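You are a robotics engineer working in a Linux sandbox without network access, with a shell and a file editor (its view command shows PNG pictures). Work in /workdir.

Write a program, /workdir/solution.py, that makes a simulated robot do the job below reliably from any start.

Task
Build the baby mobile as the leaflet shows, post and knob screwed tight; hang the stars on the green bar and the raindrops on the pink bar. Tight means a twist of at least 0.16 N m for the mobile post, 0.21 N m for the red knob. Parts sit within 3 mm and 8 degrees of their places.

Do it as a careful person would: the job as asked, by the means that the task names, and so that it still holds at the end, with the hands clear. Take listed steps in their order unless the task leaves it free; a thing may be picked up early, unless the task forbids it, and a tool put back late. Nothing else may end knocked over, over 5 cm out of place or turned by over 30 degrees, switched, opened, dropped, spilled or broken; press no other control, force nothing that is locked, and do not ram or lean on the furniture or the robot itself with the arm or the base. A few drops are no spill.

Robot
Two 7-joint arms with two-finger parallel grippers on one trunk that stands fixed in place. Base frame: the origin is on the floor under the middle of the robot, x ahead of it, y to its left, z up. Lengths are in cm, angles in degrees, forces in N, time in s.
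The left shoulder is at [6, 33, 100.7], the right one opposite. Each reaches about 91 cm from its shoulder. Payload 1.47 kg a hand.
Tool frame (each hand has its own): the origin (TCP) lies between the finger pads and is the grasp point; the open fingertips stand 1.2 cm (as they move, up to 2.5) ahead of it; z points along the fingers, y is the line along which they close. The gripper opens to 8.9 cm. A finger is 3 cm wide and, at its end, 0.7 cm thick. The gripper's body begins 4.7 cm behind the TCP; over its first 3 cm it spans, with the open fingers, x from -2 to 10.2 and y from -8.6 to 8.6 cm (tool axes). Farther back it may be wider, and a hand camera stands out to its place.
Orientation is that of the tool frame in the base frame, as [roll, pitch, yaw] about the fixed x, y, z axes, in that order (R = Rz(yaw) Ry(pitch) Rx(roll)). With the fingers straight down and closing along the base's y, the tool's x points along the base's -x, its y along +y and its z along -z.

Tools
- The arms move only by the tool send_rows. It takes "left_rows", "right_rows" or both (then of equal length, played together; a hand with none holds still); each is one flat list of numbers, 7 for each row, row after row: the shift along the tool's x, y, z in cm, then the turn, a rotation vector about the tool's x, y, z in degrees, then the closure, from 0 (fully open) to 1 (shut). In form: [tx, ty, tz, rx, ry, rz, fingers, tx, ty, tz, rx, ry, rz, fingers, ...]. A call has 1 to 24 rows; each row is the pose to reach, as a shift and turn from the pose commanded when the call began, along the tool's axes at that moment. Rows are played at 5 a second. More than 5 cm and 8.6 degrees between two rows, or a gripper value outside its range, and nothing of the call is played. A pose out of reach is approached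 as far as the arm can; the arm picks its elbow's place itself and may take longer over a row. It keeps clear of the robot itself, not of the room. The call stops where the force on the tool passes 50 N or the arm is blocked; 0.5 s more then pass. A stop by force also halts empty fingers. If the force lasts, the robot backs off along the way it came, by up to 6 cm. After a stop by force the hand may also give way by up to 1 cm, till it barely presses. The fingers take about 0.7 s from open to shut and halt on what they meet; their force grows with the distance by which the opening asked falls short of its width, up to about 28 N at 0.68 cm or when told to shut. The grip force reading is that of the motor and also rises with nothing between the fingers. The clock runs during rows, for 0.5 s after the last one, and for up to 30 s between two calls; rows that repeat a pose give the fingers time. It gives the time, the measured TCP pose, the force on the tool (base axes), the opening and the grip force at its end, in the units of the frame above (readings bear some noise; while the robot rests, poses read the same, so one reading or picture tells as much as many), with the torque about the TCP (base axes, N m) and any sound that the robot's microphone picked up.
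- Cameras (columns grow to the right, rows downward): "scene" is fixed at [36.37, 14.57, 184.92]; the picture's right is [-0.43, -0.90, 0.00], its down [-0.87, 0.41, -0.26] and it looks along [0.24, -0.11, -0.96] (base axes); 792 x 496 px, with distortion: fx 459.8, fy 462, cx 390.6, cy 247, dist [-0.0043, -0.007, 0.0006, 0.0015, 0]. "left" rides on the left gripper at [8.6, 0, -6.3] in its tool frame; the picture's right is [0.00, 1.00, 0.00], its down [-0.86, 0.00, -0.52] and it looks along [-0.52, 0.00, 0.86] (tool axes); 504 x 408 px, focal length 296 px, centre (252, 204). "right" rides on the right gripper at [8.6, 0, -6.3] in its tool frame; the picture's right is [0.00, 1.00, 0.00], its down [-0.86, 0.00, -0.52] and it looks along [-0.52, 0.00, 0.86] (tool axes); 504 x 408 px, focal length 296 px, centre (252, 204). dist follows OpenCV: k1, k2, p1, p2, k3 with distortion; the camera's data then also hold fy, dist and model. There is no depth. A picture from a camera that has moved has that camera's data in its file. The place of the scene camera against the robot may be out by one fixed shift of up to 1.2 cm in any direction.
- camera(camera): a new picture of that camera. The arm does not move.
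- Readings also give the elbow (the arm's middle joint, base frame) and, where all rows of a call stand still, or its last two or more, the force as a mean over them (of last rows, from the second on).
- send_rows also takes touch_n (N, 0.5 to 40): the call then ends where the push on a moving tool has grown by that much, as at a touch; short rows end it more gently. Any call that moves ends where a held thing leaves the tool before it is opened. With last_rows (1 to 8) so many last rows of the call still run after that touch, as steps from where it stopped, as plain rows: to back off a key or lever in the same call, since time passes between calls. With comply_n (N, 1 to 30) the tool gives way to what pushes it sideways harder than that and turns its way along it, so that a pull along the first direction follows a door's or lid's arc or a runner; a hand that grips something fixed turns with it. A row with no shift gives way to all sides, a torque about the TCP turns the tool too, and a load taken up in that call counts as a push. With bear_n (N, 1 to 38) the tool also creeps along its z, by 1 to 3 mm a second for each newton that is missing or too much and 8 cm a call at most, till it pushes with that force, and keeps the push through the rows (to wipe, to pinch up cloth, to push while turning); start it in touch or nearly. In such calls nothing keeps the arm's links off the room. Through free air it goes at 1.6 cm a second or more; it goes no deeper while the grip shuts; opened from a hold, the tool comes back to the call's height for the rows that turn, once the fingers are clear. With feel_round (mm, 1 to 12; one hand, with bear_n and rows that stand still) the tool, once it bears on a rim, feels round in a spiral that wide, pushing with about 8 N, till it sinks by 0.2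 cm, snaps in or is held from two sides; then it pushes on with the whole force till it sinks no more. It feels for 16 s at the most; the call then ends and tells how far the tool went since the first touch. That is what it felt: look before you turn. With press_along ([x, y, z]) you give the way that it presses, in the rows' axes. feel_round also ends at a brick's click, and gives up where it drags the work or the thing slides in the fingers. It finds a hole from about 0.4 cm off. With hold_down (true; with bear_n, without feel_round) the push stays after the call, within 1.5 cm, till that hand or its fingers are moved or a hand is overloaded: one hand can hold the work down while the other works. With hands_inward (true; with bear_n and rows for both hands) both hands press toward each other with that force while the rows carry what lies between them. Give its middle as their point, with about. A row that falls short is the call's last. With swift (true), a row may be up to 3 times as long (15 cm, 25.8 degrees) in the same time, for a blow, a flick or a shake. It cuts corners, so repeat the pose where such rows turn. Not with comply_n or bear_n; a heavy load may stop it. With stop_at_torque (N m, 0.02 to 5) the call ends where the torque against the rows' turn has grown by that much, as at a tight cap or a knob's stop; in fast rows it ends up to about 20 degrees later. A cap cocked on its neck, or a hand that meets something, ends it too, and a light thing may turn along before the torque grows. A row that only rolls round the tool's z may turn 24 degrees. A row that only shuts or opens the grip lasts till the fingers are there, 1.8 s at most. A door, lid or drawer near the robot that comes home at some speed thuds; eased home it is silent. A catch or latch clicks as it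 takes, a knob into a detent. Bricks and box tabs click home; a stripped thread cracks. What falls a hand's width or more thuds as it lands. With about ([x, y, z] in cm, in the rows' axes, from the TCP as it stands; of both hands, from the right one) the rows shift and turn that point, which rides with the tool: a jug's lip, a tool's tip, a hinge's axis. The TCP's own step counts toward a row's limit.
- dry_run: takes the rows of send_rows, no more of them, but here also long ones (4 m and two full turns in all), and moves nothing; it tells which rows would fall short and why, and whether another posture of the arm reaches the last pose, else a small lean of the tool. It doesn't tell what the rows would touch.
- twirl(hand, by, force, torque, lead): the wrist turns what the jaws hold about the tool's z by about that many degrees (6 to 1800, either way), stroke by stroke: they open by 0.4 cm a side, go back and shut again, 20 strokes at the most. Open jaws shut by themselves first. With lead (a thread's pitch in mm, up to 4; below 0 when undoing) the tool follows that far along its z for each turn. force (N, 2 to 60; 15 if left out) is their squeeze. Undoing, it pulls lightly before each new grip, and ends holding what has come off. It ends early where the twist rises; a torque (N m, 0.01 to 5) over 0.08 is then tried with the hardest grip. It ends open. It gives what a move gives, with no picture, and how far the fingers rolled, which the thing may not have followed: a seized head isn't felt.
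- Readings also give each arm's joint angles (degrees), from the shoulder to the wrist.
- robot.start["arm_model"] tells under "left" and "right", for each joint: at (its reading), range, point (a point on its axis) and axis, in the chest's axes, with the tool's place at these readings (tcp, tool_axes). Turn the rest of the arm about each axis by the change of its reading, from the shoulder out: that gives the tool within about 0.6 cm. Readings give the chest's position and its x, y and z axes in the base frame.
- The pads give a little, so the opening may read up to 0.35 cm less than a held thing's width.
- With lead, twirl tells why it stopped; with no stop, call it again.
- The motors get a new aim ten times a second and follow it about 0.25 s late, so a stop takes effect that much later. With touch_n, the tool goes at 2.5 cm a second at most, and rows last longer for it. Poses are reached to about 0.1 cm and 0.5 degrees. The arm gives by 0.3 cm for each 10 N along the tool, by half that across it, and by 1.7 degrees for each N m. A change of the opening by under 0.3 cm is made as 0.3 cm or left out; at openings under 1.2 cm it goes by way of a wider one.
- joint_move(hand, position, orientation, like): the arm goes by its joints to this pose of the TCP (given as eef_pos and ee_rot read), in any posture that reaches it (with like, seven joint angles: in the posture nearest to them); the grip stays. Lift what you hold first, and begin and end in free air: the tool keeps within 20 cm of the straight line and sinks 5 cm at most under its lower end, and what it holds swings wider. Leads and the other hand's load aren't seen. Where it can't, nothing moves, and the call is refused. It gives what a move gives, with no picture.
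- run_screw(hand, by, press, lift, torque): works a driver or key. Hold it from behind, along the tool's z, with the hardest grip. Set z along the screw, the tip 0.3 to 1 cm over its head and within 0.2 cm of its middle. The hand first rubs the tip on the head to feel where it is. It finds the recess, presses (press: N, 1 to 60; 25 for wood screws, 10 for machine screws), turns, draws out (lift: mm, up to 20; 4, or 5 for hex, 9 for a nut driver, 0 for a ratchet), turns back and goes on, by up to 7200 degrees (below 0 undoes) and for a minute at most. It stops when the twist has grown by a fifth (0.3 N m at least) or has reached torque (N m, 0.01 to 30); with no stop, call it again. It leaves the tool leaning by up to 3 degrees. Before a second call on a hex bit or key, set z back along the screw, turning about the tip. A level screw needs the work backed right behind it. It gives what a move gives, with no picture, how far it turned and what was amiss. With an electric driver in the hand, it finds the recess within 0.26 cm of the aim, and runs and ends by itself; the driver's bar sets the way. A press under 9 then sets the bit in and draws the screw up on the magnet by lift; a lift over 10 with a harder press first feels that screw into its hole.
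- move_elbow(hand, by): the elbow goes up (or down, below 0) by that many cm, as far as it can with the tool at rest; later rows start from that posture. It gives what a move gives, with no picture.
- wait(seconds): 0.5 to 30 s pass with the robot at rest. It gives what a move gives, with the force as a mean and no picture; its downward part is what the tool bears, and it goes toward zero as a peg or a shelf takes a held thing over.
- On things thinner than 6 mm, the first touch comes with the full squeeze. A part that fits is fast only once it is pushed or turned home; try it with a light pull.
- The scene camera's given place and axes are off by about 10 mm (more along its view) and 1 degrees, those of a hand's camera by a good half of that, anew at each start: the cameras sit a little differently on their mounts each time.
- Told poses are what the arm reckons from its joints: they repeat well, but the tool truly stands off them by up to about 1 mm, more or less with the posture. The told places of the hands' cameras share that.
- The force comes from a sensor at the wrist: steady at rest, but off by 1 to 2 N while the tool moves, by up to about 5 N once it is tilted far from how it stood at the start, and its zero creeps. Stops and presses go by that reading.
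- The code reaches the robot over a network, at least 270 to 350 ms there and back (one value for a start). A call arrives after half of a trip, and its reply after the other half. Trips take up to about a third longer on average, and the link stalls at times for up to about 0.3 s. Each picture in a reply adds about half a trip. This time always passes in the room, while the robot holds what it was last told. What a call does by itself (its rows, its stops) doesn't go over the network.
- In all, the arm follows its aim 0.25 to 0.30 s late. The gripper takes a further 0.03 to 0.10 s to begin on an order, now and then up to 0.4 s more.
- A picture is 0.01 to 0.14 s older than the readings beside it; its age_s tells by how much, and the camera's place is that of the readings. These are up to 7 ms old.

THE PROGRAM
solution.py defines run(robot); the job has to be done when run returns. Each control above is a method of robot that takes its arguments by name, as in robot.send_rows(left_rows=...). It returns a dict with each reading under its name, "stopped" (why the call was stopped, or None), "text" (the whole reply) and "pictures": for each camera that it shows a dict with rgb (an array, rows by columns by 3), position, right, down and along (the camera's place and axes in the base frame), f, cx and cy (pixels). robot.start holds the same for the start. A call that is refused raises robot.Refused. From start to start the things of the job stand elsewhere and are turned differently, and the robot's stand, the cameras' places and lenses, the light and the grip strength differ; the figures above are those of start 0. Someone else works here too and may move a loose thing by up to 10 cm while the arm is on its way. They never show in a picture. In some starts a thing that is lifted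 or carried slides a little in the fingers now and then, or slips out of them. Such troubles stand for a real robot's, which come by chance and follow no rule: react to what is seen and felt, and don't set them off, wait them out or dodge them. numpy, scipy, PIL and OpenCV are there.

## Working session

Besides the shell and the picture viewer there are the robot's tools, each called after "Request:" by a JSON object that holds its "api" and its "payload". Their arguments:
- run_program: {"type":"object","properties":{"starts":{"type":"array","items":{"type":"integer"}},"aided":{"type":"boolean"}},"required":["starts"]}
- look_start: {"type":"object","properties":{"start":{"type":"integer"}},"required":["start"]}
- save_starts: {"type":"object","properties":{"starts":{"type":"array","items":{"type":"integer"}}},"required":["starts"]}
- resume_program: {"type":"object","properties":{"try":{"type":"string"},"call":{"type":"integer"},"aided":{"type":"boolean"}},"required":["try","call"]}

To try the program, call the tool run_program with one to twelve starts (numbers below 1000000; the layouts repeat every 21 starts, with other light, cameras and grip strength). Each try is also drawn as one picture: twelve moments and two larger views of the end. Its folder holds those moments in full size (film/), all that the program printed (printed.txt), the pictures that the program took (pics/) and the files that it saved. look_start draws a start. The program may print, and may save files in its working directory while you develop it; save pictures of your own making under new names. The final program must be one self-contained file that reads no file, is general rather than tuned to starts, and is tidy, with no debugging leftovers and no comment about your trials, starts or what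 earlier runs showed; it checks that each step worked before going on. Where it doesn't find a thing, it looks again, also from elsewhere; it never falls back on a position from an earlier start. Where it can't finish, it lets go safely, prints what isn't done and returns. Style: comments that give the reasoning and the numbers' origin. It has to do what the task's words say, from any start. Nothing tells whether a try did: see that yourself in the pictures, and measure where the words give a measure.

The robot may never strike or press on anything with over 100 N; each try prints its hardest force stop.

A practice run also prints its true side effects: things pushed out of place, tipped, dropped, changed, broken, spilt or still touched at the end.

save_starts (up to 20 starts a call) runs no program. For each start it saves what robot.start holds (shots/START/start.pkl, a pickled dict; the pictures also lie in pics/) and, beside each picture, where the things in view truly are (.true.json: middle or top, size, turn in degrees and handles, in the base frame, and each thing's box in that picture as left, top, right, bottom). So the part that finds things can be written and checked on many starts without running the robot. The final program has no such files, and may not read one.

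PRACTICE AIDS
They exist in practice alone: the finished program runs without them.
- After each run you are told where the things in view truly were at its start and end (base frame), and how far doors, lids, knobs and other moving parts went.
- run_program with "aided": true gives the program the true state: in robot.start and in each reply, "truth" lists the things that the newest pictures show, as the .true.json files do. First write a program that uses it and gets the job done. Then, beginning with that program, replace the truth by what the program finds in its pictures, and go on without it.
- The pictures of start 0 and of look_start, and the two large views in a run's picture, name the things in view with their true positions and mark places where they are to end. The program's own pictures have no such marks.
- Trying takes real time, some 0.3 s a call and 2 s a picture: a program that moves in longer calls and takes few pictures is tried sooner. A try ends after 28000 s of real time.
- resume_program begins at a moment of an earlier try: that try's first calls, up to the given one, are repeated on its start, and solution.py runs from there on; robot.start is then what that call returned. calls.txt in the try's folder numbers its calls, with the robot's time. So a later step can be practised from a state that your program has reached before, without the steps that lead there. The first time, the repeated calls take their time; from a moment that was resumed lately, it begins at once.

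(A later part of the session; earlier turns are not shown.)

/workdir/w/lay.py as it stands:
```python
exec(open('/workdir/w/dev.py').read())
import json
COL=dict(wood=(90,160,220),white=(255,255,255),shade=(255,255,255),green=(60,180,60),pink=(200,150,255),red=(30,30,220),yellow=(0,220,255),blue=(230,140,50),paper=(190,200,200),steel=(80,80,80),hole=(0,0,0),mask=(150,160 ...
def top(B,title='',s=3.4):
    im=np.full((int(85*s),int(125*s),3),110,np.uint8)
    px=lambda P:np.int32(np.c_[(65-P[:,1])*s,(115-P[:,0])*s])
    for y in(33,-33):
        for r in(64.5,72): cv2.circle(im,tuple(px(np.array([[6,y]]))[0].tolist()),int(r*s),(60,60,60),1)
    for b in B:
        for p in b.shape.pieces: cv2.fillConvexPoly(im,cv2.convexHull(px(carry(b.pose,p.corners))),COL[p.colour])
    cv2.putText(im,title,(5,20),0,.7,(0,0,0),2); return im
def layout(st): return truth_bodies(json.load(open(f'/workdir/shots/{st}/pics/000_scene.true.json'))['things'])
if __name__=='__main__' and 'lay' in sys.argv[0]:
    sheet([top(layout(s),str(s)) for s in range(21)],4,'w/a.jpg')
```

```bash
cd /workdir; cat m/6_job.py
```

```text
# ---------------------------------------------------------------- building the mobile

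# Each part's height over its seat when its hole first meets the stud below it.
MEETS = {POST: 1.3, DRUM: 5.8, GREEN: 2.8, PINK: 2.0, KNOB: 1.2}
PITCH = 0.125  # of both threads, as for M8
STIFF = 0.09   # a twist that tells of the seat; a running thread takes about 0.03 N m
ATTEMPTS = 10


def top_hold(shape):
    """The TCP's height on the axis of a screw, and the screw's width there."""
    holds = on_axis(holds_of(shape)).dearer(0)
    return holds.poses[0, 2, 3], holds.widths[0]


class Job(Handling):
    """The leaflet's steps. Each can be begun again from whatever a failed attempt has left."""

    def add_to_mobile(self, part, seat, colour=None):
        self.mobile.shape = self.mobile.shape.plus(part.shape, seat, colour)
        self.bodies.remove(part)

    def remove_from_mobile(self, part):
        hung, self.hung = self.hung, {}
        self.mobile.shape = Shape('wood', [p for p in self.mobile.shape.pieces if p.colour != 'mask'])
        self.bodies += hung
        part.pose, part.sure = self.mobile.pose @ hung.pop(part), False
        for other, seat in hung.items():
            self.book(other, seat)

    def place_foot(self):
        """Slides the foot by its stud to where the builder can work upright over the mobile."""
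        foot, shoulder = self.mobile, self.builder.chain.shoulder
        for _ in range(12):
            if not foot.sure:
                self.find(foot)
            here = place(foot.pose)
            if level_distance(here, shoulder) < NEAR + 2:
                return
            sites = grid(100, 1) + TABLE * Z
            sites = sites[(level_distance(sites, shoulder) < NEAR) & (self.off_table(sites) < -7.5)]
            lanes, parts = np.linspace(here + 0 * sites, sites, 15)[..., :2], self.others(foot)
            gaps = np.array([cKDTree(carry(b.pose, b.shape.skin)[:, :2]).query(lanes)[0] for b in parts]) - 7.55
            # A part that lies close by the foot now is no hindrance if the foot leaves it behind.
            blocks = gaps.min(1) < np.minimum(0.8, gaps[:, 0] - 0.1)
            best = (level_distance(sites, here) / 5 + 4 * blocks.sum(0)
                    + (ramp(gaps[:, -1], 6, 0) * ~blocks).sum(0)).argmin()
            lane = shift(np.linspace(0 * here, sites[best] - here, 5)) @ foot.pose
            if blocks[:, best].any():
                self.clear_away(parts[blocks[:, best].argmax()], [foot.at(pose) for pose in lane], lane[-1])
            else:
                self.slide_foot(lane)
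        raise Trouble('the foot stays out of reach')

    def make_room(self):
        """Moves the parts that the growing mobile would shut off."""
        for part in self.others(self.leaflet, self.mobile, self.post):
            for arms in [[self.user(part)]] + 4 * [self.arms]:  # if need be, it is handed on later
                room = Room(self.others(part) + [Body('mobile', ENVELOPE, self.mobile.pose)])
                if self.handy(part, arms, room):
                    break
                self.clear_away(part, [], self.mobile.pose)

    def slide_foot(self, lane):
        foot, room, options = self.mobile, Room(self.others(self.mobile)), []
        for arm in self.arms:
            holds = holds_of(FOOT)
            for pose in lane[::2]:
                holds = usable(arm, room, pose, 0 * Z, holds)
            options.append((arm, holds))
        if not cheapest(options):
            raise Trouble('no hand reaches the stud of the foot')
        arm, holds = cheapest(options)
        self.take(arm, foot, holds)
        way = (place(lane[-1]) - place(arm.pose @ foot.pose)) * (X + Y)
        if norm(way - place(lane[-1]) + place(lane[0])) < 1:  # else it was moved, and the lane is void
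            arm.feel(shift(way) @ arm.pose, 0.5, 12)
        self.sight(foot, [self.release(arm)])

    def sight_mobile(self, views):
        """Measures the mobile; it is sought round its place if it is not there."""
        mobile, hiding = self.mobile, self.hiding(self.mobile)
        result, = fit([mobile], [STANDING], views, hiding)
        if result.support < CLOSE:
            self.believe(mobile, self.sought(mobile, views[-1:], hiding, mobile.middle))
            raise Trouble('the mobile is not where it was')
        # A lean of the fit comes from the camera's error; the top, which is nearest, is what counts.
        top = mobile.shape.corners[:, 2].max() * Z
        mobile.pose = frame(Z, result.body.pose[:3, 0], carry(result.body.pose, top[None])[0] - top)

    def bring(self, arm, goal):
        """Takes the held part to its way in, and measures both it and the mobile from there.

        The part hides its own place, so the hand looks from a little to each side. The post, wood
        like the foot, only stands out against the table.
        """
        self.mobile.pose[2, 3] = TABLE
        entry = self.mobile.pose[:3, :3] @ goal.entry
        station = shift(entry) @ self.mobile.pose @ goal.seat @ inverse(arm.held.pose)
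        side = unit(np.cross(entry, place(station @ arm.camera.told) - place(station @ arm.held.pose)))
        room, views = Room(self.others()), []
        for sign in (1, -1):
            peeks = shift(np.outer((11, 8) * (arm.held is self.post) + (3.5, 2, 0), sign * side)) @ station
            free = (arm.strain(peeks) < 6) & (arm.clearance(room, peeks, arm.chain.solve(peeks)[0]) > 1)
            self.go(arm, peeks[free.argmax() if free.any() else -1])
            views.append(arm.look())
        if not self.check_grip(arm, views[-1]):
            raise Trouble(f'the {arm.held.name} sits oddly in the fingers')
        self.sight_mobile(views)

    def over_seat(self, part, seat, height, offset=(0, 0, 0)):
        """The tool pose that holds the part at that height over its seat, off by (x, y, twist)."""
        x, y, twist = offset
        return shift((x, y, height)) @ self.mobile.pose @ seat @ turn(twist * Z) @ inverse(part.pose)

    def height_over(self, part, seat):
        pose = part.holder.pose @ part.pose if part.holder else part.pose
        return pose[2, 3] - (self.mobile.pose @ seat)[2, 3]

    def lower(self, arm, part, seat, home=0.3):
        """Lowers the part over the stud or the post till it rests less than home over its seat.

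        The mobile tips at about 2 N sideways, so a part that misses the stud is lifted and tried
        again beside that spot. Once round the post, it is only wriggled in its 0.5 mm of play.
        """
        self.mobile.pose[2, 3] = TABLE
        meets, offset = MEETS[part.shape], np.zeros(3)
        height, tries, wriggles = meets, 0, 0
        while tries < 45 and wriggles < 8:
            if height > meets - 0.5:
                # A sunflower's seeds cover a disc evenly; a thread is caught from 0.8 mm off.
                offset = 0.07 * tries ** 0.5 * toward(137.5 * tries)
                arm.settle(self.over_seat(part, seat, meets + (0.3 if tries else 0.8), offset))
                caught = arm.feel(self.over_seat(part, seat, meets - 0.4, offset), 0.07, 2.5)
                tries += 1
            else:
                wriggle = [(24 - k) / 110 * toward(60 * k) + 1.5 * np.sin(k * np.pi / 12) * Z
                           for k in range(1, 25)]
                arm.send([self.over_seat(part, seat, height - 0.02, offset + each) for each in wriggle])
                caught, wriggles = False, wriggles + 1
            if not caught and not arm.feel(self.over_seat(part, seat, -0.6, offset), 0.12, 2.5):
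                arm.line(self.over_seat(part, seat, meets, offset), 1.5)
                raise Trouble(f'the {part.name} met nothing')
            height = self.height_over(part, seat)
            if height > meets + 0.15:  # it has slid down between the pads
                part.pose = shift((meets - height) * arm.pose[2, :3]) @ part.pose
            # Lower than a notch is deep, a part is only held askew and settles once it is let go.
            if height < home or wriggles > 3 and height < 0.65:
                return
        arm.line(self.over_seat(part, seat, meets + 1, offset), 0.5)
        part.sure = False  # it may be held the wrong way round, so it is to be put down and taken anew
        raise Trouble(f'the {part.name} catches on the post')

    def misfit(self, part, seat, views, slack):
        """The part's pose in its seat's frame as the views show it, or None if it is not there.

        Mobile and part are fitted in the same views, so the camera's error drops out.
        """
        mobile, others = self.mobile, self.others(self.mobile, part)
        whole = Body('mobile', mobile.shape.plus(part.shape, seat, 'mask'), mobile.pose)
        pose = fit([whole], [STANDING], views, others)[0].body.pose
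        result, = fit([part.at(pose @ seat)], [slack], views, others + [mobile.at(pose)])
        return inverse(pose @ seat) @ result.body.pose if result.support > CLOSE else None

    def on_seat(self, part, seat, views):
        """The post centres a part, so only its height and its lean can be wrong."""
        error = self.misfit(part, seat, views, (0.03, 0.03, 1, 3, 3, 3))
        return error is not None and abs(error[2, 3]) < 0.3 and angle_between(error[:3, 2], Z) < 4

    def on_post(self, part, height):
        """Whether a loose part is round the mobile's axis, at most that high over its seat."""
        return (not part.holder and level_distance(place(part.pose), place(self.mobile.pose)) < 0.6
                and abs(self.height_over(part, PLACES[part.shape][0])) < height)

    def locate_both(self, part):
        for body in (self.mobile, part):
            if not body.sure and not body.holder:
                self.find(body)

    def stack(self, part):
        """Puts the drum or a bar over the post."""
        self.locate_both(part)
        seat, entry = PLACES[part.shape][0], (MEETS[part.shape] + 1.5) * Z
        if self.on_post(part, 0.3) and (part is self.drum or part.pose[2, 2] > 0):
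            views = self.inspect(part.middle)  # it has fallen into its place
        else:
            spins = turns(Z, (0, 180) if part is self.pink else range(0, 360, 30))
            goals = [Goal(seat @ spin, entry, (part is self.green) * self.crowding(spin)) for spin in spins]
            arm, goal = self.fetch(part, Errand([self.builder], goals, False))
            self.bring(arm, goal)
            self.lower(arm, part, goal.seat)
            views = [self.release(arm)]
        if part is self.green:  # from now on the green bar gives the mobile its heading
            self.mobile.pose = frame(Z, part.pose[:3, 0], place(self.mobile.pose))
        if not self.on_seat(part, seat, views):
            part.sure = False
            raise Trouble(f'the {part.name} is not on its seat')
        self.add_to_mobile(part, seat)

    def crowding(self, spin):
        """A price for pegs that would stand out over the parts that are stacked next."""
        pegs = carry(self.mobile.pose @ spin, 13.8 * np.array([X, Y, -X, -Y]))
        return sum(3 * ramp(level_distance(pegs, body.middle).min(), 12, 4)
                   for body in (self.pink, self.knob) if body.pose is not None)

    # ------------------------------------------------------------ the two screws

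    def screw(self, part, torque):
        self.locate_both(part)
        if not (self.on_post(part, MEETS[part.shape] - 0.35) and part.pose[2, 2] > 0.99):
            self.start_thread(part)
        self.tighten(part, torque)
        self.add_to_mobile(part, PLACES[part.shape][0])

    def start_thread(self, part):
        """Sets the post or the knob on its stud and turns it till the thread has taken it."""
        seat, meets = PLACES[part.shape][0], MEETS[part.shape]
        goals = [Goal(seat @ spin, (meets + 1.5) * Z, 0) for spin in SPINS[::3]]
        arm, goal = self.fetch(part, Errand([self.builder], goals, True))
        # The part is round, so the wrist may begin far back and have a long stroke before it.
        roll = -arm.outward * arm.chain.solve(self.over_seat(part, goal.seat, 0)[None])[0][0, 6]
        goal = goal._replace(seat=goal.seat @ turn((roll + 100) * Z))
        self.bring(arm, goal)
        self.lower(arm, part, goal.seat, meets - 0.4)
        stroke = [swing(arm.pose, place(self.mobile.pose), -angle * Z) for angle in range(8, 161, 8)]
        arm.send(stroke, bear_n=5, press_along=(-arm.pose[2, :3]).tolist())
        if not -0.2 < self.height_over(part, seat) < meets - 0.35:
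            raise Trouble(f'the thread did not take the {part.name}')
        arm.unload()
        arm.let_go(2.5)

    def hover(self, point, width):
        """Opens the builder's fingers over a point; views from opposite sides cancel each other's error."""
        arm = self.builder
        arm.fingers(width + SPARE)
        self.go(arm, arm.upright(point + 3.5 * Z, 40))
        views = [arm.look()]
        arm.roll_to(arm.pose @ turn(-180 * Z), -180)
        return views + [arm.look()]

    def tighten(self, part, torque):
        """Turns a screw, stroke by stroke, till the wrist has felt more than that twist."""
        arm, seat = self.builder, PLACES[part.shape][0]
        over, width = top_hold(part.shape)
        views = self.hover(place(part.pose) + over * Z, width)
        if not self.believe(part, fit([part], [UPRIGHT], views, self.hiding(part))[0]):
            part.sure = self.mobile.sure = False
            raise Trouble(f'the {part.name} is not where it was')
        self.mobile.pose[:2, 3] = carry(part.pose, over * Z[None])[0, :2]
        height, rolled, twists = max(self.height_over(part, seat), 0), 0, []
        for _ in range(16):
            start = arm.upright(place(self.mobile.pose @ seat) + (over + height) * Z, -140)
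            if rolled:
                arm.roll_to(start, -rolled)
            else:
                arm.approach(start)
            # A push keeps the foot from turning, but uses up some of the pads' hold; if the twist
            # falls short, more push and less are tried by turns.
            rolled, twist = self.stroke(part, (5, 8, 3)[len(twists) % 3], torque + 0.07)
            height = max(height - PITCH * rolled / 360, 0)
            twists += [twist] if twist > STIFF else []
            # The reading is good to 0.02 N m. A weak grip may not give all of the margin aimed at.
            if max(twists, default=0) > torque + (0.07 if len(twists) < 3 else 0.03):
                break
        else:
            raise Trouble(f'the {part.name} does not get tight')
        arm.let_go(BACK)
        views = self.hover(place(self.mobile.pose @ seat) + over * Z, width)
        if part is self.knob:  # the bars may have turned along
            self.believe(self.mobile, self.turned(self.mobile.pose, views, self.others(self.mobile)))
        if not self.on_seat(part, seat, views):
            raise Trouble(f'the {part.name} is tight but not on its seat')

    def stroke(self, part, push, enough):
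        """Grips a screw, turns it and lets go; returns the angle and the highest twist read.

        The pads slip at about 0.3 N m and would then roll the mobile sideways. So the hand turns
        fast only while the thread runs freely; else by steps of 4 degrees, each adding 0.06 N m.
        """
        arm, width = self.builder, top_hold(part.shape)[1]
        idle, weight, top = arm.torque[2], arm.force[2], arm.pose[2, 3]
        rolled, twists, steps = 0, [0], 4
        held = arm.grip(width)
        while held and rolled < (290 if steps else 230) and max(twists) < enough:
            before = arm.pose
            if steps:
                stopped = arm.send(before @ turns(Z, (2, 4)), bear_n=push)
                twists.append(arm.torque[2] - idle)
            else:
                stopped = arm.send(before @ turns(Z, (15, 30, 45, 60)), bear_n=push, stop_at_torque=STIFF)
            steps = 4 if stopped or arm.torque[2] - idle > STIFF else max(steps - 1, 0)
            rolled += rotation_vector(inverse(before) @ arm.pose)[2]
            held = arm.gap > width - 0.5
            # Slipping pads also sink, and must not come to rub on the bar under the knob.
            if np.greater(twists, STIFF).sum() > 8 or top - arm.pose[2, 3] > 0.45:
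                break
        if not held:
            part.sure = self.mobile.sure = False
            raise Trouble(f'the {part.name} is not between the fingers')
        # The arm has given 0.03 cm for each newton, and would lurch if let go under that load.
        arm.send([arm.pose @ shift(-0.03 * (arm.force[2] - weight) * Z)])
        arm.fingers(width + SPARE)
        return rolled, max(twists)

    # ------------------------------------------------------------ the ornaments

    def turn_mobile(self, angle):
        """Turns the whole mobile by its knob: clockwise, so that neither thread comes loose."""
        arm, (over, width) = self.builder, top_hold(KNOB)
        top = PLACES[KNOB][0] @ shift(over * Z)
        self.sight_mobile(self.hover(place(self.mobile.pose @ top), width))
        start = arm.upright(place(self.mobile.pose @ top), -angle / 2)
        arm.roll_to(shift(3.5 * Z) @ start, 140 - angle / 2)
        arm.approach(start)
        if not arm.grip(width):
            self.mobile.sure = False
            raise Trouble('the fingers did not get the knob')
        # The foot would drag with as much twist as the pads hold, so it is lifted just clear.
        arm.line(shift(0.6 * Z) @ start, 0.15)
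        # It starts and stops gently, so that the ornaments do not swing.
        ease = (1 - np.cos(np.linspace(0, np.pi, 25)[1:])) / 2
        arm.send(arm.pose @ turns(Z, angle * ease))
        arm.feel(start @ turn(angle * Z) @ shift(0.1 * Z), 0.1, 5)
        arm.let_go(BACK)
        # The pads may have slipped, so it has turned by anything up to that angle.
        views = [arm.look()]
        self.believe(self.mobile, self.turned(self.mobile.pose @ turn(-angle / 2 * Z), views,
                                              self.others(self.mobile)))
        self.sight_mobile(views)

    def pegs(self, shape, angle=0):
        """The goals for an ornament, priced for the mobile turned by that angle.

        The ring goes over a free peg's end bead, centred on the peg.
        """
        pose = self.mobile.pose @ turn(-angle * Z)
        return [Goal(shift(PLAY * Z) @ seat, 4.5 * seat[:3, 2],
                     0.5 * self.hazard(place(pose @ seat @ shift(4.5 * Z))))
                for seat in self.free_seats(shape)]

    def choose_ornament(self, loose):
        """The one to hang next, and the angle by which the mobile has to be turned for it."""
        options = []
        for angle, part in itertools.product(range(0, 271, 30), loose):
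            mobile = self.mobile.at(self.mobile.pose @ turn(-angle * Z))
            errand = Errand(self.arms, self.pegs(part.shape, angle), False)
            plan = self.plan(part, errand, Room(self.others(part, self.mobile) + [mobile]), mobile.pose)
            if plan:
                options.append((plan[2].prices[0] + 2.5 * (angle > 0) + angle / 200, part, angle))
        return min(options, key=lambda option: option[0], default=(0, loose[0], self.facing(errand)))[1:]

    def facing(self, errand):
        """The turn that points a free peg at the arm on the ornaments' side."""
        helper, = (arm for arm in self.arms if arm is not self.builder)
        wanted = heading(helper.chain.shoulder - place(self.mobile.pose))
        angle = min((heading((self.mobile.pose @ goal.seat)[:3, 2]) - wanted + 45) % 360 for goal in errand.goals)
        return 0 if angle < 90 else min(angle - 45, 270)

    def hang(self, shape):
        """Hangs one more ornament of this kind on its bar."""
        loose = [body for body in self.bodies if body.shape is shape]
        loose = [body for body in loose if body.holder] or loose
        for part in loose:
            self.locate_both(part)
        for part, goal in itertools.product(loose, self.pegs(shape)):
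            seat = shift(-PLAY * Z) @ goal.seat
            if not part.holder and norm(place(part.pose) - place(self.mobile.pose @ seat)) < 1:
                if self.hangs(part, seat, self.inspect(part.middle)):  # it has fallen into its place
                    return self.book(part, seat)
        for _ in range(6):
            part, angle = self.choose_ornament(loose)
            if not angle:
                break
            if part.holder:
                self.move_aside(part, Errand([part.holder], [], False))
            else:  # after a larger turn, the two ends of a bar could not be told apart
                self.turn_mobile(min(angle, 120))
        arm, goal = self.fetch(part, Errand(self.arms, self.pegs(shape), False))
        self.bring(arm, goal)
        seat, home = shift(-PLAY * Z) @ goal.seat, self.over_seat(part, goal.seat, 0)
        outside = shift(self.mobile.pose[:3, :3] @ goal.entry) @ home
        arm.settle(outside)
        if arm.feel(home, 0.2, 2):
            arm.line(outside, 1)
            raise Trouble(f'the {part.name} met the end of its peg')
        self.sight_mobile([arm.look()])
        arm.settle(self.over_seat(part, seat, 0.1))
        # The view along the peg is a poor judge of depth, so a doubt is settled from above.
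        if not (self.hangs(part, seat, [self.release(arm)]) or self.hangs(part, seat, self.inspect(part.middle))):
            part.sure = False
            raise Trouble(f'the {part.name} does not hang in its place')
        self.book(part, seat)

    def hangs(self, part, seat, views):
        """Whether it hangs near the middle of the free peg; gravity sees to the rest."""
        error = self.misfit(part, seat, views, (0.5, 0.5, 0.3, 8, 8, 8))
        return error is not None and norm(error[:2, 3]) < 0.5 and abs(error[2, 3]) < 0.3

    def book(self, part, seat):
        # It may swing, so it is no guide to the mobile's pose; it only hides and hinders.
        self.hung[part] = seat
        self.add_to_mobile(part, seat, 'mask')

    def review(self):
        """Checks with the hands clear that nothing has been knocked off its peg meanwhile."""
        for arm in self.arms:
            self.park(arm)
        view = self.scene()
        for part, seat in list(self.hung.items()):
            pose = self.mobile.pose @ seat
            if view.sample(tint(part.shape.colour, view.rgb), carry(pose, part.shape.skin)).mean() > 0.3:
                continue
            self.remove_from_mobile(part)
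            if self.hangs(part, seat, self.inspect(place(pose))):
                self.book(part, seat)
        while len(self.hung) < 4:
            self.hang(next(body.shape for body in self.bodies if body.shape in (STAR, RAINDROP)))
        for arm in self.arms:
            self.park(arm)

    # ------------------------------------------------------------ when an attempt fails

    def attempt(self, step, *arguments):
        """Tries a step till it works; False if it never does."""
        for number in range(ATTEMPTS):
            if number % 3 == 2:  # what keeps failing may rest on a wrong belief
                for body in self.others():
                    body.sure = False
            try:
                step(*arguments)
                return True
            except (Trouble, self.robot.Refused) as trouble:
                print(f'Trying again, since {trouble}.')
            for arm in self.arms:
                with contextlib.suppress(Trouble, self.robot.Refused):
                    self.withdraw(arm)
        return False

    def withdraw(self, arm):
        """Gets a hand away from whatever it was at."""
        if arm.held is self.mobile:
            arm.unload()
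        if arm.parked:
            return
        if not arm.held and arm.closure == 1:
            arm.fingers(arm.gap + SPARE)
        ways = [straight(arm.pose, shift(BACK * way) @ arm.pose, 1.0) for way in (Z, -arm.pose[:3, 2])]
        room = Room(self.others())
        best = max(ways if not arm.held else ways[:1],
                   key=lambda poses: arm.clearance(room, poses, np.tile(arm.joints, (len(poses), 1))).mean())
        arm.feel(best[-1], 0.5, 6)

    def give_up(self):
        """Puts down what is held and takes the hands away."""
        def clear():
            for arm in self.arms:
                if arm.held:
                    self.move_aside(arm.held, Errand([arm], [], False))
            for arm in self.arms:
                self.park(arm)

        self.attempt(clear)


def run(robot):
    job = Job(robot)
    steps = [('looking round', job.survey), ('finding the parts', job.find_rest),
             ('placing the foot', job.place_foot), ('making room', job.make_room),
             ('screwing the post tight', job.screw, job.post, 0.16),
             ('stacking the drum', job.stack, job.drum),
             ('stacking the green bar', job.stack, job.green),
             ('stacking the pink bar', job.stack, job.pink),
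             ('screwing the knob tight', job.screw, job.knob, 0.21),
             ('hanging the first star', job.hang, STAR), ('hanging the second star', job.hang, STAR),
             ('hanging the first raindrop', job.hang, RAINDROP),
             ('hanging the second raindrop', job.hang, RAINDROP), ('the last check', job.review)]
    for number, (name, *step) in enumerate(steps):
        if not job.attempt(*step):
            job.give_up()
            print('Not done:', ', '.join(name for name, *_ in steps[number:]) + '.')
            return
        print(f'Done: {name}.')
```

```bash
cd /workdir; pkill -f w/mock.py; cat m/5_handle.py
```

```text
# ---------------------------------------------------------------- taking and putting down

BACK = 5.0      # the straight way of the empty hand to and from a part
LIFT = 5.0 * Z  # the straight way of a part from and to the table
NEAR = 61.0     # within this distance of its shoulder a hand works upright over the mobile
FLOOR = 0.24    # the least height of the fingers over the table

# A place for a part in the mobile's frame, the way to it from free air, and its price.
Goal = namedtuple('Goal', 'seat entry price')
# What a part is fetched for. Screws have to be held from above, on their axis.
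Errand = namedtuple('Errand', 'arms goals screw')


def usable(arm, room, pose, entry, holds, enough=np.inf):
    """The holds that work for a part at this pose, with what they cost there.

    The hand has to fit round the part, come and go along its own axis, and take the part along
    the entry. The cheapest holds are checked first, until there are enough.
    """
    tools = pose @ holds.poses
    prices = np.full(holds.count, np.inf)
    for width in np.unique(holds.widths):
        balls = np.vstack([hand_balls(width), hand_balls(width + SPARE)])
        same = np.flatnonzero(holds.widths == width)
        lowest = (tools[same, 2, :3] @ balls[:, :3].T - balls[:, 3]).min(1) + tools[same, 2, 3]
        prices[same[lowest > TABLE + FLOOR]] = 0
    prices[tools[:, 2, 2] > 0.42] = np.inf  # the wrist would hang down to the table
    for stations in (tools, tools @ shift(-BACK * Z), shift(entry) @ tools):
        left = prices < np.inf
        prices[left] = np.maximum(prices[left], arm.strain(stations[left]) if left.any() else 0)
    # Fingers that point upward, or a camera below them, lose the table as a plain background.
    holds = holds.dearer(prices + 2 * ramp(tools[:, 2, 0], -0.2, -0.8) + 4 * ramp(tools[:, 2, 2], 0, 1))
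    prices = np.full(holds.count, np.inf)
    for first in range(0, holds.count, 200):
        batch = holds.where(slice(first, first + 200))
        tools = pose @ batch.poses
        gaps = np.min([room.gap(*arm.chain.links(arm.chain.solve(each)[0])) - spare for each, spare
                       in ((tools, 1.5), (tools @ shift(-BACK * Z), 0.5), (shift(entry) @ tools, 0.5))], 0)
        for width in np.unique(batch.widths):
            same = batch.widths == width
            for share in (0, 0.5, 1):
                empty, loaded = tools[same] @ shift(-share * BACK * Z), shift(share * entry) @ tools[same]
                gaps[same] = np.min([gaps[same], room.hand_gap(empty, width + SPARE, False),
                                     room.hand_gap(loaded, width, False)], 0)
        prices[first:first + 200] = np.where(gaps > 0.35, 2.5 * ramp(gaps, 2, 0.35) ** 2, np.inf)
        if np.isfinite(prices).sum() >= enough:
            break
    return holds.dearer(prices)


def on_axis(holds):
    """The holds from above whose TCP is on the part's axis, as nearly as a real grip gets."""
    return holds.where((holds.poses[:, 2, 2] < -0.99) & (norm(place(holds.poses)[:, :2]) < 0.55))


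def cheapest(options):
    """The option whose last item, a Holds, has the lowest price; None if all are empty."""
    return min((option for option in options if option[-1].count),
               key=lambda option: option[-1].prices[0], default=None)


class Handling(Bench):
    """Gets parts into a hand in the way that their next step needs."""

    def builder(self):
        """The arm that stacks and screws: the one on the side where those parts lie."""
        parts = [b.middle for b in (self.post, self.drum, self.green, self.pink, self.knob)]
        return self.nearest_arm(np.mean(parts, 0))

    def user(self, part):
        return self.nearest_arm(part.middle) if part.shape in (STAR, RAINDROP) else self.builder

    def way_out(self, body):
        """How a loose part leaves its place: up, or off the peg that it hangs on."""
        if body.pose[2, 3] < TABLE + 15:
            return LIFT * (body is not self.mobile)
        if body.shape in (STAR, RAINDROP):
            return 4 * unit((place(body.pose) - place(self.mobile.pose)) * (X + Y))
        return (TABLE + 28 - body.pose[2, 3]) * Z

    def ways_to_take(self, arm, body, room, holds):
        """Those of the holds that work where the body lies; if it is in a hand, the one it has."""
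        if not body.holder:
            return usable(arm, room, body.pose, self.way_out(body), holds)
        own = Holds(inverse(body.pose)[None], np.array([arm.gap]), np.zeros(1))
        return own.where(np.array([body.holder is arm]))

    def plan(self, body, errand, room, base=None):
        """The cheapest (arm, goal, holds) that gets the body to a goal in one go, or None.

        base: the frame that the goals are given in, if it is not the mobile as it stands.
        """
        pose = self.mobile.pose if base is None else base
        suitable = on_axis if errand.screw else lambda holds: holds
        options = []
        for arm in errand.arms:
            holds = suitable(self.ways_to_take(arm, body, room, suitable(holds_of(body.shape))))
            options += [(arm, goal, usable(arm, room, pose @ goal.seat, pose[:3, :3] @ goal.entry,
                                           holds.dearer(goal.price), 60)) for goal in errand.goals]
        return cheapest(options)

    def fetch(self, body, errand):
        """Gets the body into a hand that can take it to a goal; returns that arm and goal."""
        for _ in range(12):
            if not body.holder and not body.sure:
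                self.find(body)
            firm = not body.holder or body.sure and self.check_grip(body.holder, body.holder.look())
            plan = firm and self.plan(body, errand, Room(self.others(body)))
            if not plan:
                self.move_aside(body, errand)
            elif body.holder:
                return plan[:2]
            else:
                self.take(plan[0], body, plan[2])
        raise Trouble(f'there is no way to hold the {body.name}')

    def take(self, arm, body, wanted):
        """Looks from afar and from near, grips the body by one of the holds, and lifts it."""
        holds, views = wanted, []
        for back in (14, BACK, BACK, BACK, BACK):
            station = body.pose @ holds.poses[:1] @ shift(-back * Z)
            if back > BACK and (arm.strain(station) > 3 or Room(self.others()).hand_gap(station, OPEN) < 2):
                continue
            arm.fingers(holds.widths[0] + SPARE)
            self.go(arm, station[0])
            views = views[-1:] + [arm.look()]
            self.sight(body, views)
            self.refresh(views[-1], body)
            holds = self.ways_to_take(arm, body, Room(self.others(body)), wanted)
            if not holds.count:
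                raise Trouble(f'the {body.name} cannot be taken as planned')
            steps = inverse(arm.pose) @ body.pose @ holds.poses @ shift(-BACK * Z)
            astray = norm(place(steps)) / 1.5 + norm(rotation_vector(steps)) / 12
            best = (holds.prices + 0.3 * astray).argmin()
            holds = holds.where([best])
            if astray[best] < 1.5:
                break
        else:
            raise Trouble(f'the {body.name} does not stay put')
        grasp, width, way_out = body.pose @ holds.poses[0], holds.widths[0], self.way_out(body)
        arm.fingers(width + SPARE)
        arm.line(grasp @ shift(-(BACK - 1) * Z))
        arm.approach(grasp)
        if not arm.grip(width):
            body.sure = False
            arm.missed.append(grasp)
            raise Trouble(f'the fingers did not get the {body.name}')
        # The pads centre the part and square it up; along them it stays where it lay.
        short = inverse(arm.pose) @ grasp
        body.pose = shift(place(short) * (X + Z)) @ turn(rotation_vector(short) * Y) @ inverse(holds.poses[0])
        body.holder, arm.held = arm, body
        result, = fit([body], [GRIPPED], [arm.look()], self.others())
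        arm.first_seen = result.body.pose if result.support > CLOSE else body.pose
        arm.gripped = body.pose = body.pose if alike(body.pose, arm.first_seen, 0.4, 4) else arm.first_seen
        arm.line(shift(way_out) @ arm.pose, 1.5)

    def check_grip(self, arm, view):
        """Measures how the part sits between the pads, since it may have slid or swung.

        One view from so near is off by up to 2 mm, but always alike: only the change since the
        first view of this grip counts.
        """
        body, others = arm.held, self.others()
        result, = fit([body.at(arm.first_seen)], [GRIPPED], [view], others)
        for steps, doubt in ((range(-1, 2), 0.8), (range(-4, 5), 0.65)):
            if result.support < doubt:
                swings = [0] if body.shape is KNOB else steps  # a near ball does not show its swing
                poses = [shift((x, 0, z)) @ swing(body.pose, 2 * Z, 18 * k * Y)
                         for x, z, k in itertools.product(steps, (0, 1), swings)]
                if body.shape in (STAR, RAINDROP):  # the ring can also roll between the pads
                    poses += [*body.pose @ turns(Z, range(-36, 37, 6))]
                best = max((fit([body.at(pose)], [GRIPPED], [view], others)[0] for pose in poses),
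                           key=lambda each: each.worth)
                result = best if best.worth > 1.2 * result.worth else result
        if not self.believe(body, result):
            return False
        # A shift along the line of sight hardly shows, and the fit wanders by 5 mm that way.
        sight, change = unit(place(body.pose) - place(view.camera.told)), place(body.pose - arm.first_seen)
        still = alike(shift(-0.85 * sight * (sight @ change)) @ body.pose, arm.first_seen, 0.14, 2.6)
        body.pose = arm.gripped if still else body.pose @ inverse(arm.first_seen) @ arm.gripped
        return True

    def release(self, arm):
        """Lets go and backs off; returns a view of what was let go."""
        arm.unload()
        arm.let_go(BACK)
        return arm.look()

    def free_places(self, body, user, room, site):
        """(price, pose) of places on the table that suit the user's arm, cheapest first."""
        here = carry(body.holder.pose, body.middle[None])[0] if body.holder else body.middle
        spots = grid(100, 2.5) + TABLE * Z
        spots = spots[self.off_table(spots) < -3]
        prices = (0.3 * np.maximum(np.abs(level_distance(spots, user.chain.shoulder) - 52) - 7, 0)
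                  + 0.02 * level_distance(spots, here)
                  + 4 * ramp(level_distance(spots, site), 26, 10)    # the hand needs room there
                  + 2 * ramp(self.off_table(spots), -10, -3))         # it may be nudged, or roll
        spots, prices = spots[prices < prices.min() + 8], prices[prices < prices.min() + 8]
        core, found = 0.6 * body.shape.corners + 0.4 * body.shape.centre, []
        for number, rest in enumerate(body.shape.rests):
            for yaw in turns(Z, range(0, 360, 30)):
                poses = shift(spots) @ yaw @ rest
                gaps = room.body_gap(poses, body.shape, False)
                total = prices + 4 * number + 3 * ramp(gaps, 4, 1.5)
                good = np.flatnonzero((gaps > 1.5) & (self.off_table(carry(poses, core)).max(1) < -1))
                good = good[np.argsort(total[good])]
                good = good[np.sort(thin(spots[good], 7))[:8]]
                found += zip(total[good], poses[good])
        return sorted(found, key=lambda each: each[0])

    def ways_to_put(self, ways, room, places, over=0):
        """(arm, pose, holds) for the first 30 places that one of the ways reaches, cheapest first."""
        options = (cheapest((arm, pose, usable(arm, room, shift(over * Z) @ pose, LIFT, holds.dearer(price), 60))
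                            for arm, holds in ways.items()) for price, pose in places)
        return sorted(itertools.islice(filter(None, options), 30), key=lambda option: option[2].prices[0])

    def move_aside(self, body, errand, coming=()):
        """Puts the body where the errand can be done from, or else at least somewhere better.

        coming: bodies that stand for room that will be needed later; the last is the mobile.
        """
        room, later = Room(self.others(body)), Room([*self.others(body), *coming])
        ways = {arm: self.ways_to_take(arm, body, room, holds_of(body.shape)) for arm in self.arms}
        if not any(holds.count for holds in ways.values()):
            return self.free(body)
        site = place((self.mobile, *coming)[-1].pose)
        user = min(errand.arms, key=lambda arm: level_distance(arm.chain.shoulder, site))
        places = self.free_places(body, user, later, site)
        options = self.ways_to_put(ways, room, places)
        if body.holder and not options:
            # Anywhere will do; if the part has slid, the fingertips may meet the table before it.
            anywhere = self.free_places(body, body.holder, later, site)
            options = self.ways_to_put(ways, room, anywhere) or self.ways_to_put(ways, room, anywhere, 1.2)
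        if not options:
            if body.holder:
                raise Trouble(f'there is no place for the {body.name}')
            return self.free(body)

        def serves(pose, errand=errand, base=None):
            there = Body(body.name, body.shape, pose)
            return self.plan(there, errand, later, base) if errand.goals else self.handy(there, errand.arms, later)

        choice = next((option for option in options if serves(option[1])), None)
        if not choice:  # it takes two moves, and the first has to lead on to a place that serves
            good = itertools.islice(filter(serves, (pose for _, pose in places[:48:5])), 4)
            onward = Errand(self.arms, [Goal(pose, LIFT, 0) for pose in good], False)
            choice = next((option for option in options if serves(option[1], onward, np.eye(4))), options[0])
        arm, pose, holds = choice
        if not body.holder:
            self.take(arm, body, holds)
        self.set_down(arm, pose)

    def handy(self, body, arms, room):
        """Whether one of the arms can take the body without much strain."""
        holds = holds_of(body.shape)
        return any((usable(arm, room, body.pose, LIFT, holds, 1).prices < 6).any() for arm in arms)

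    def set_down(self, arm, pose):
        body = arm.held
        self.go(arm, shift(LIFT) @ pose @ inverse(body.pose))
        view = arm.look()
        self.check_grip(arm, view)
        self.refresh(view)
        if Room(self.others()).body_gap(pose[None], body.shape, False) < 0.7:
            raise Trouble(f'the place for the {body.name} is taken')
        goal = pose @ inverse(body.pose)
        if not (arm.feel(shift(1.0 * Z) @ goal, 0.4, 6) or arm.feel(shift(-2.5 * Z) @ goal, 0.12)):
            raise Trouble(f'the {body.name} did not meet the table')
        view = self.release(arm)
        body.pose = pose
        self.sight(body, [view])

    def free(self, body):
        """Helps a part that no hand can take: by a push, or by taking a neighbour away."""
        room, shoulder = Room(self.others(body)), self.nearest_arm(body.middle).chain.shoulder
        offsets = []
        for offset in carry(turns(Z, range(0, 360, 20)), np.outer((2.5, 5), X)).reshape(-1, 3):
            poses = shift(np.linspace(0 * offset, offset, 6)) @ body.pose
            gaps = np.minimum(room.body_gap(poses, body.shape, False), 2.5)  # room for a finger
            there = body.at(poses[-1])
            before, after = (max(level_distance(b.middle, shoulder), NEAR) for b in (body, there))
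            if (gaps.min() > min(gaps[0], 1) - 0.2
                    and self.off_table(there.middle) < max(self.off_table(body.middle), -2)):
                gain = before - after + gaps[-1] - gaps[0] + 6 * self.handy(there, self.arms, room)
                offsets += [(gain, offset)] if gain > 1.5 else []
        for _, offset in sorted(offsets, key=lambda each: -each[0]):
            ways = [way for arm in self.arms for way in self.ways_to_push(arm, body, offset, room)]
            if ways:
                return self.push(body, *min(ways, key=lambda way: way[0])[1:])
        own = Room([body])
        near = [b for b in self.others(body, self.leaflet, self.mobile)
                if own.body_gap(b.pose[None], b.shape, False)[0] < Room.FAR
                and self.handy(b, self.arms, Room(self.others(b)))]
        if not near:
            raise Trouble(f'the {body.name} is out of reach')
        neighbour = min(near, key=lambda b: level_distance(b.middle, shoulder))
        lane = shift(np.outer((0, 5, 10), unit((shoulder - body.middle) * (X + Y)))) @ body.pose
        return self.clear_away(neighbour, [body.at(pose) for pose in lane], self.mobile.pose)

    def ways_to_push(self, arm, body, offset, room):
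        """(price, arm, start, end) for the shut fingers to push the body by that offset."""
        own, tips, way = Room([body]), hand_balls(0), unit(offset)
        out, across = unit((body.middle - arm.chain.shoulder) * (X + Y)), np.cross(Z, way)
        breadth = np.ptp(carry(body.pose, body.shape.skin) @ across)
        leans = [toward(heading(out) + aside) * np.tan(np.radians(tilt))
                 for tilt in (20, 32, 43) for aside in (0, -45, 45)]
        for share, lean, roll in itertools.product(
                (0, -0.3, 0.3) if breadth > 12 else (0,), [0, *leans], range(0, 360, 90)):
            tool = frame(lean - Z, way) @ turn(roll * Z)
            height = TABLE + 0.4 - (carry(tool, tips[:, :3])[:, 2] - tips[:, 3]).min()
            aim = (body.middle + share * breadth * across - fingertip(0) * tool[:3, 2]) * (X + Y) + height * Z
            poses = shift(aim - np.outer(np.arange(body.shape.radius + 6, 0, -0.4), way)) @ tool
            free = np.minimum.accumulate(own.hand_gap(poses, 0, False)) > 1.0
            if free[0] and not free[-1]:
                start = poses[free.sum() - 1]
                path = shift([LIFT, *np.linspace(0 * way, offset + way, 5)]) @ start
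                price = arm.strain(path).max() + 2 * abs(share)
                if price < np.inf and min(room.hand_gap(path, 0, False).min(),
                                          room.gap(*arm.chain.links(arm.chain.solve(path)[0])).min() - 1) > 0.5:
                    yield price, arm, start, path[-1]

    def push(self, body, arm, start, end):
        arm.fingers(0)
        self.go(arm, shift(LIFT) @ start)
        was = body.middle
        self.sight(body, [arm.look()])
        if level_distance(was, body.middle) < 0.7:
            arm.approach(start)
            arm.feel(end, 0.4, 8)
            way = place(arm.pose) - place(start)
            body.pose, body.sure = shift(0.8 * way * (X + Y)) @ body.pose, False
            arm.line(shift(-0.8 * unit(way)) @ arm.pose)
            arm.line(shift(LIFT) @ arm.pose)

    def clear_away(self, part, lane, site):
        """Takes a part out of a lane of bodies, and away from the mobile that will stand at the site."""
        if not part.sure:
            self.find(part)
        self.move_aside(part, Errand([self.user(part)], [], False), [*lane, Body('mobile', ENVELOPE, site)])
```

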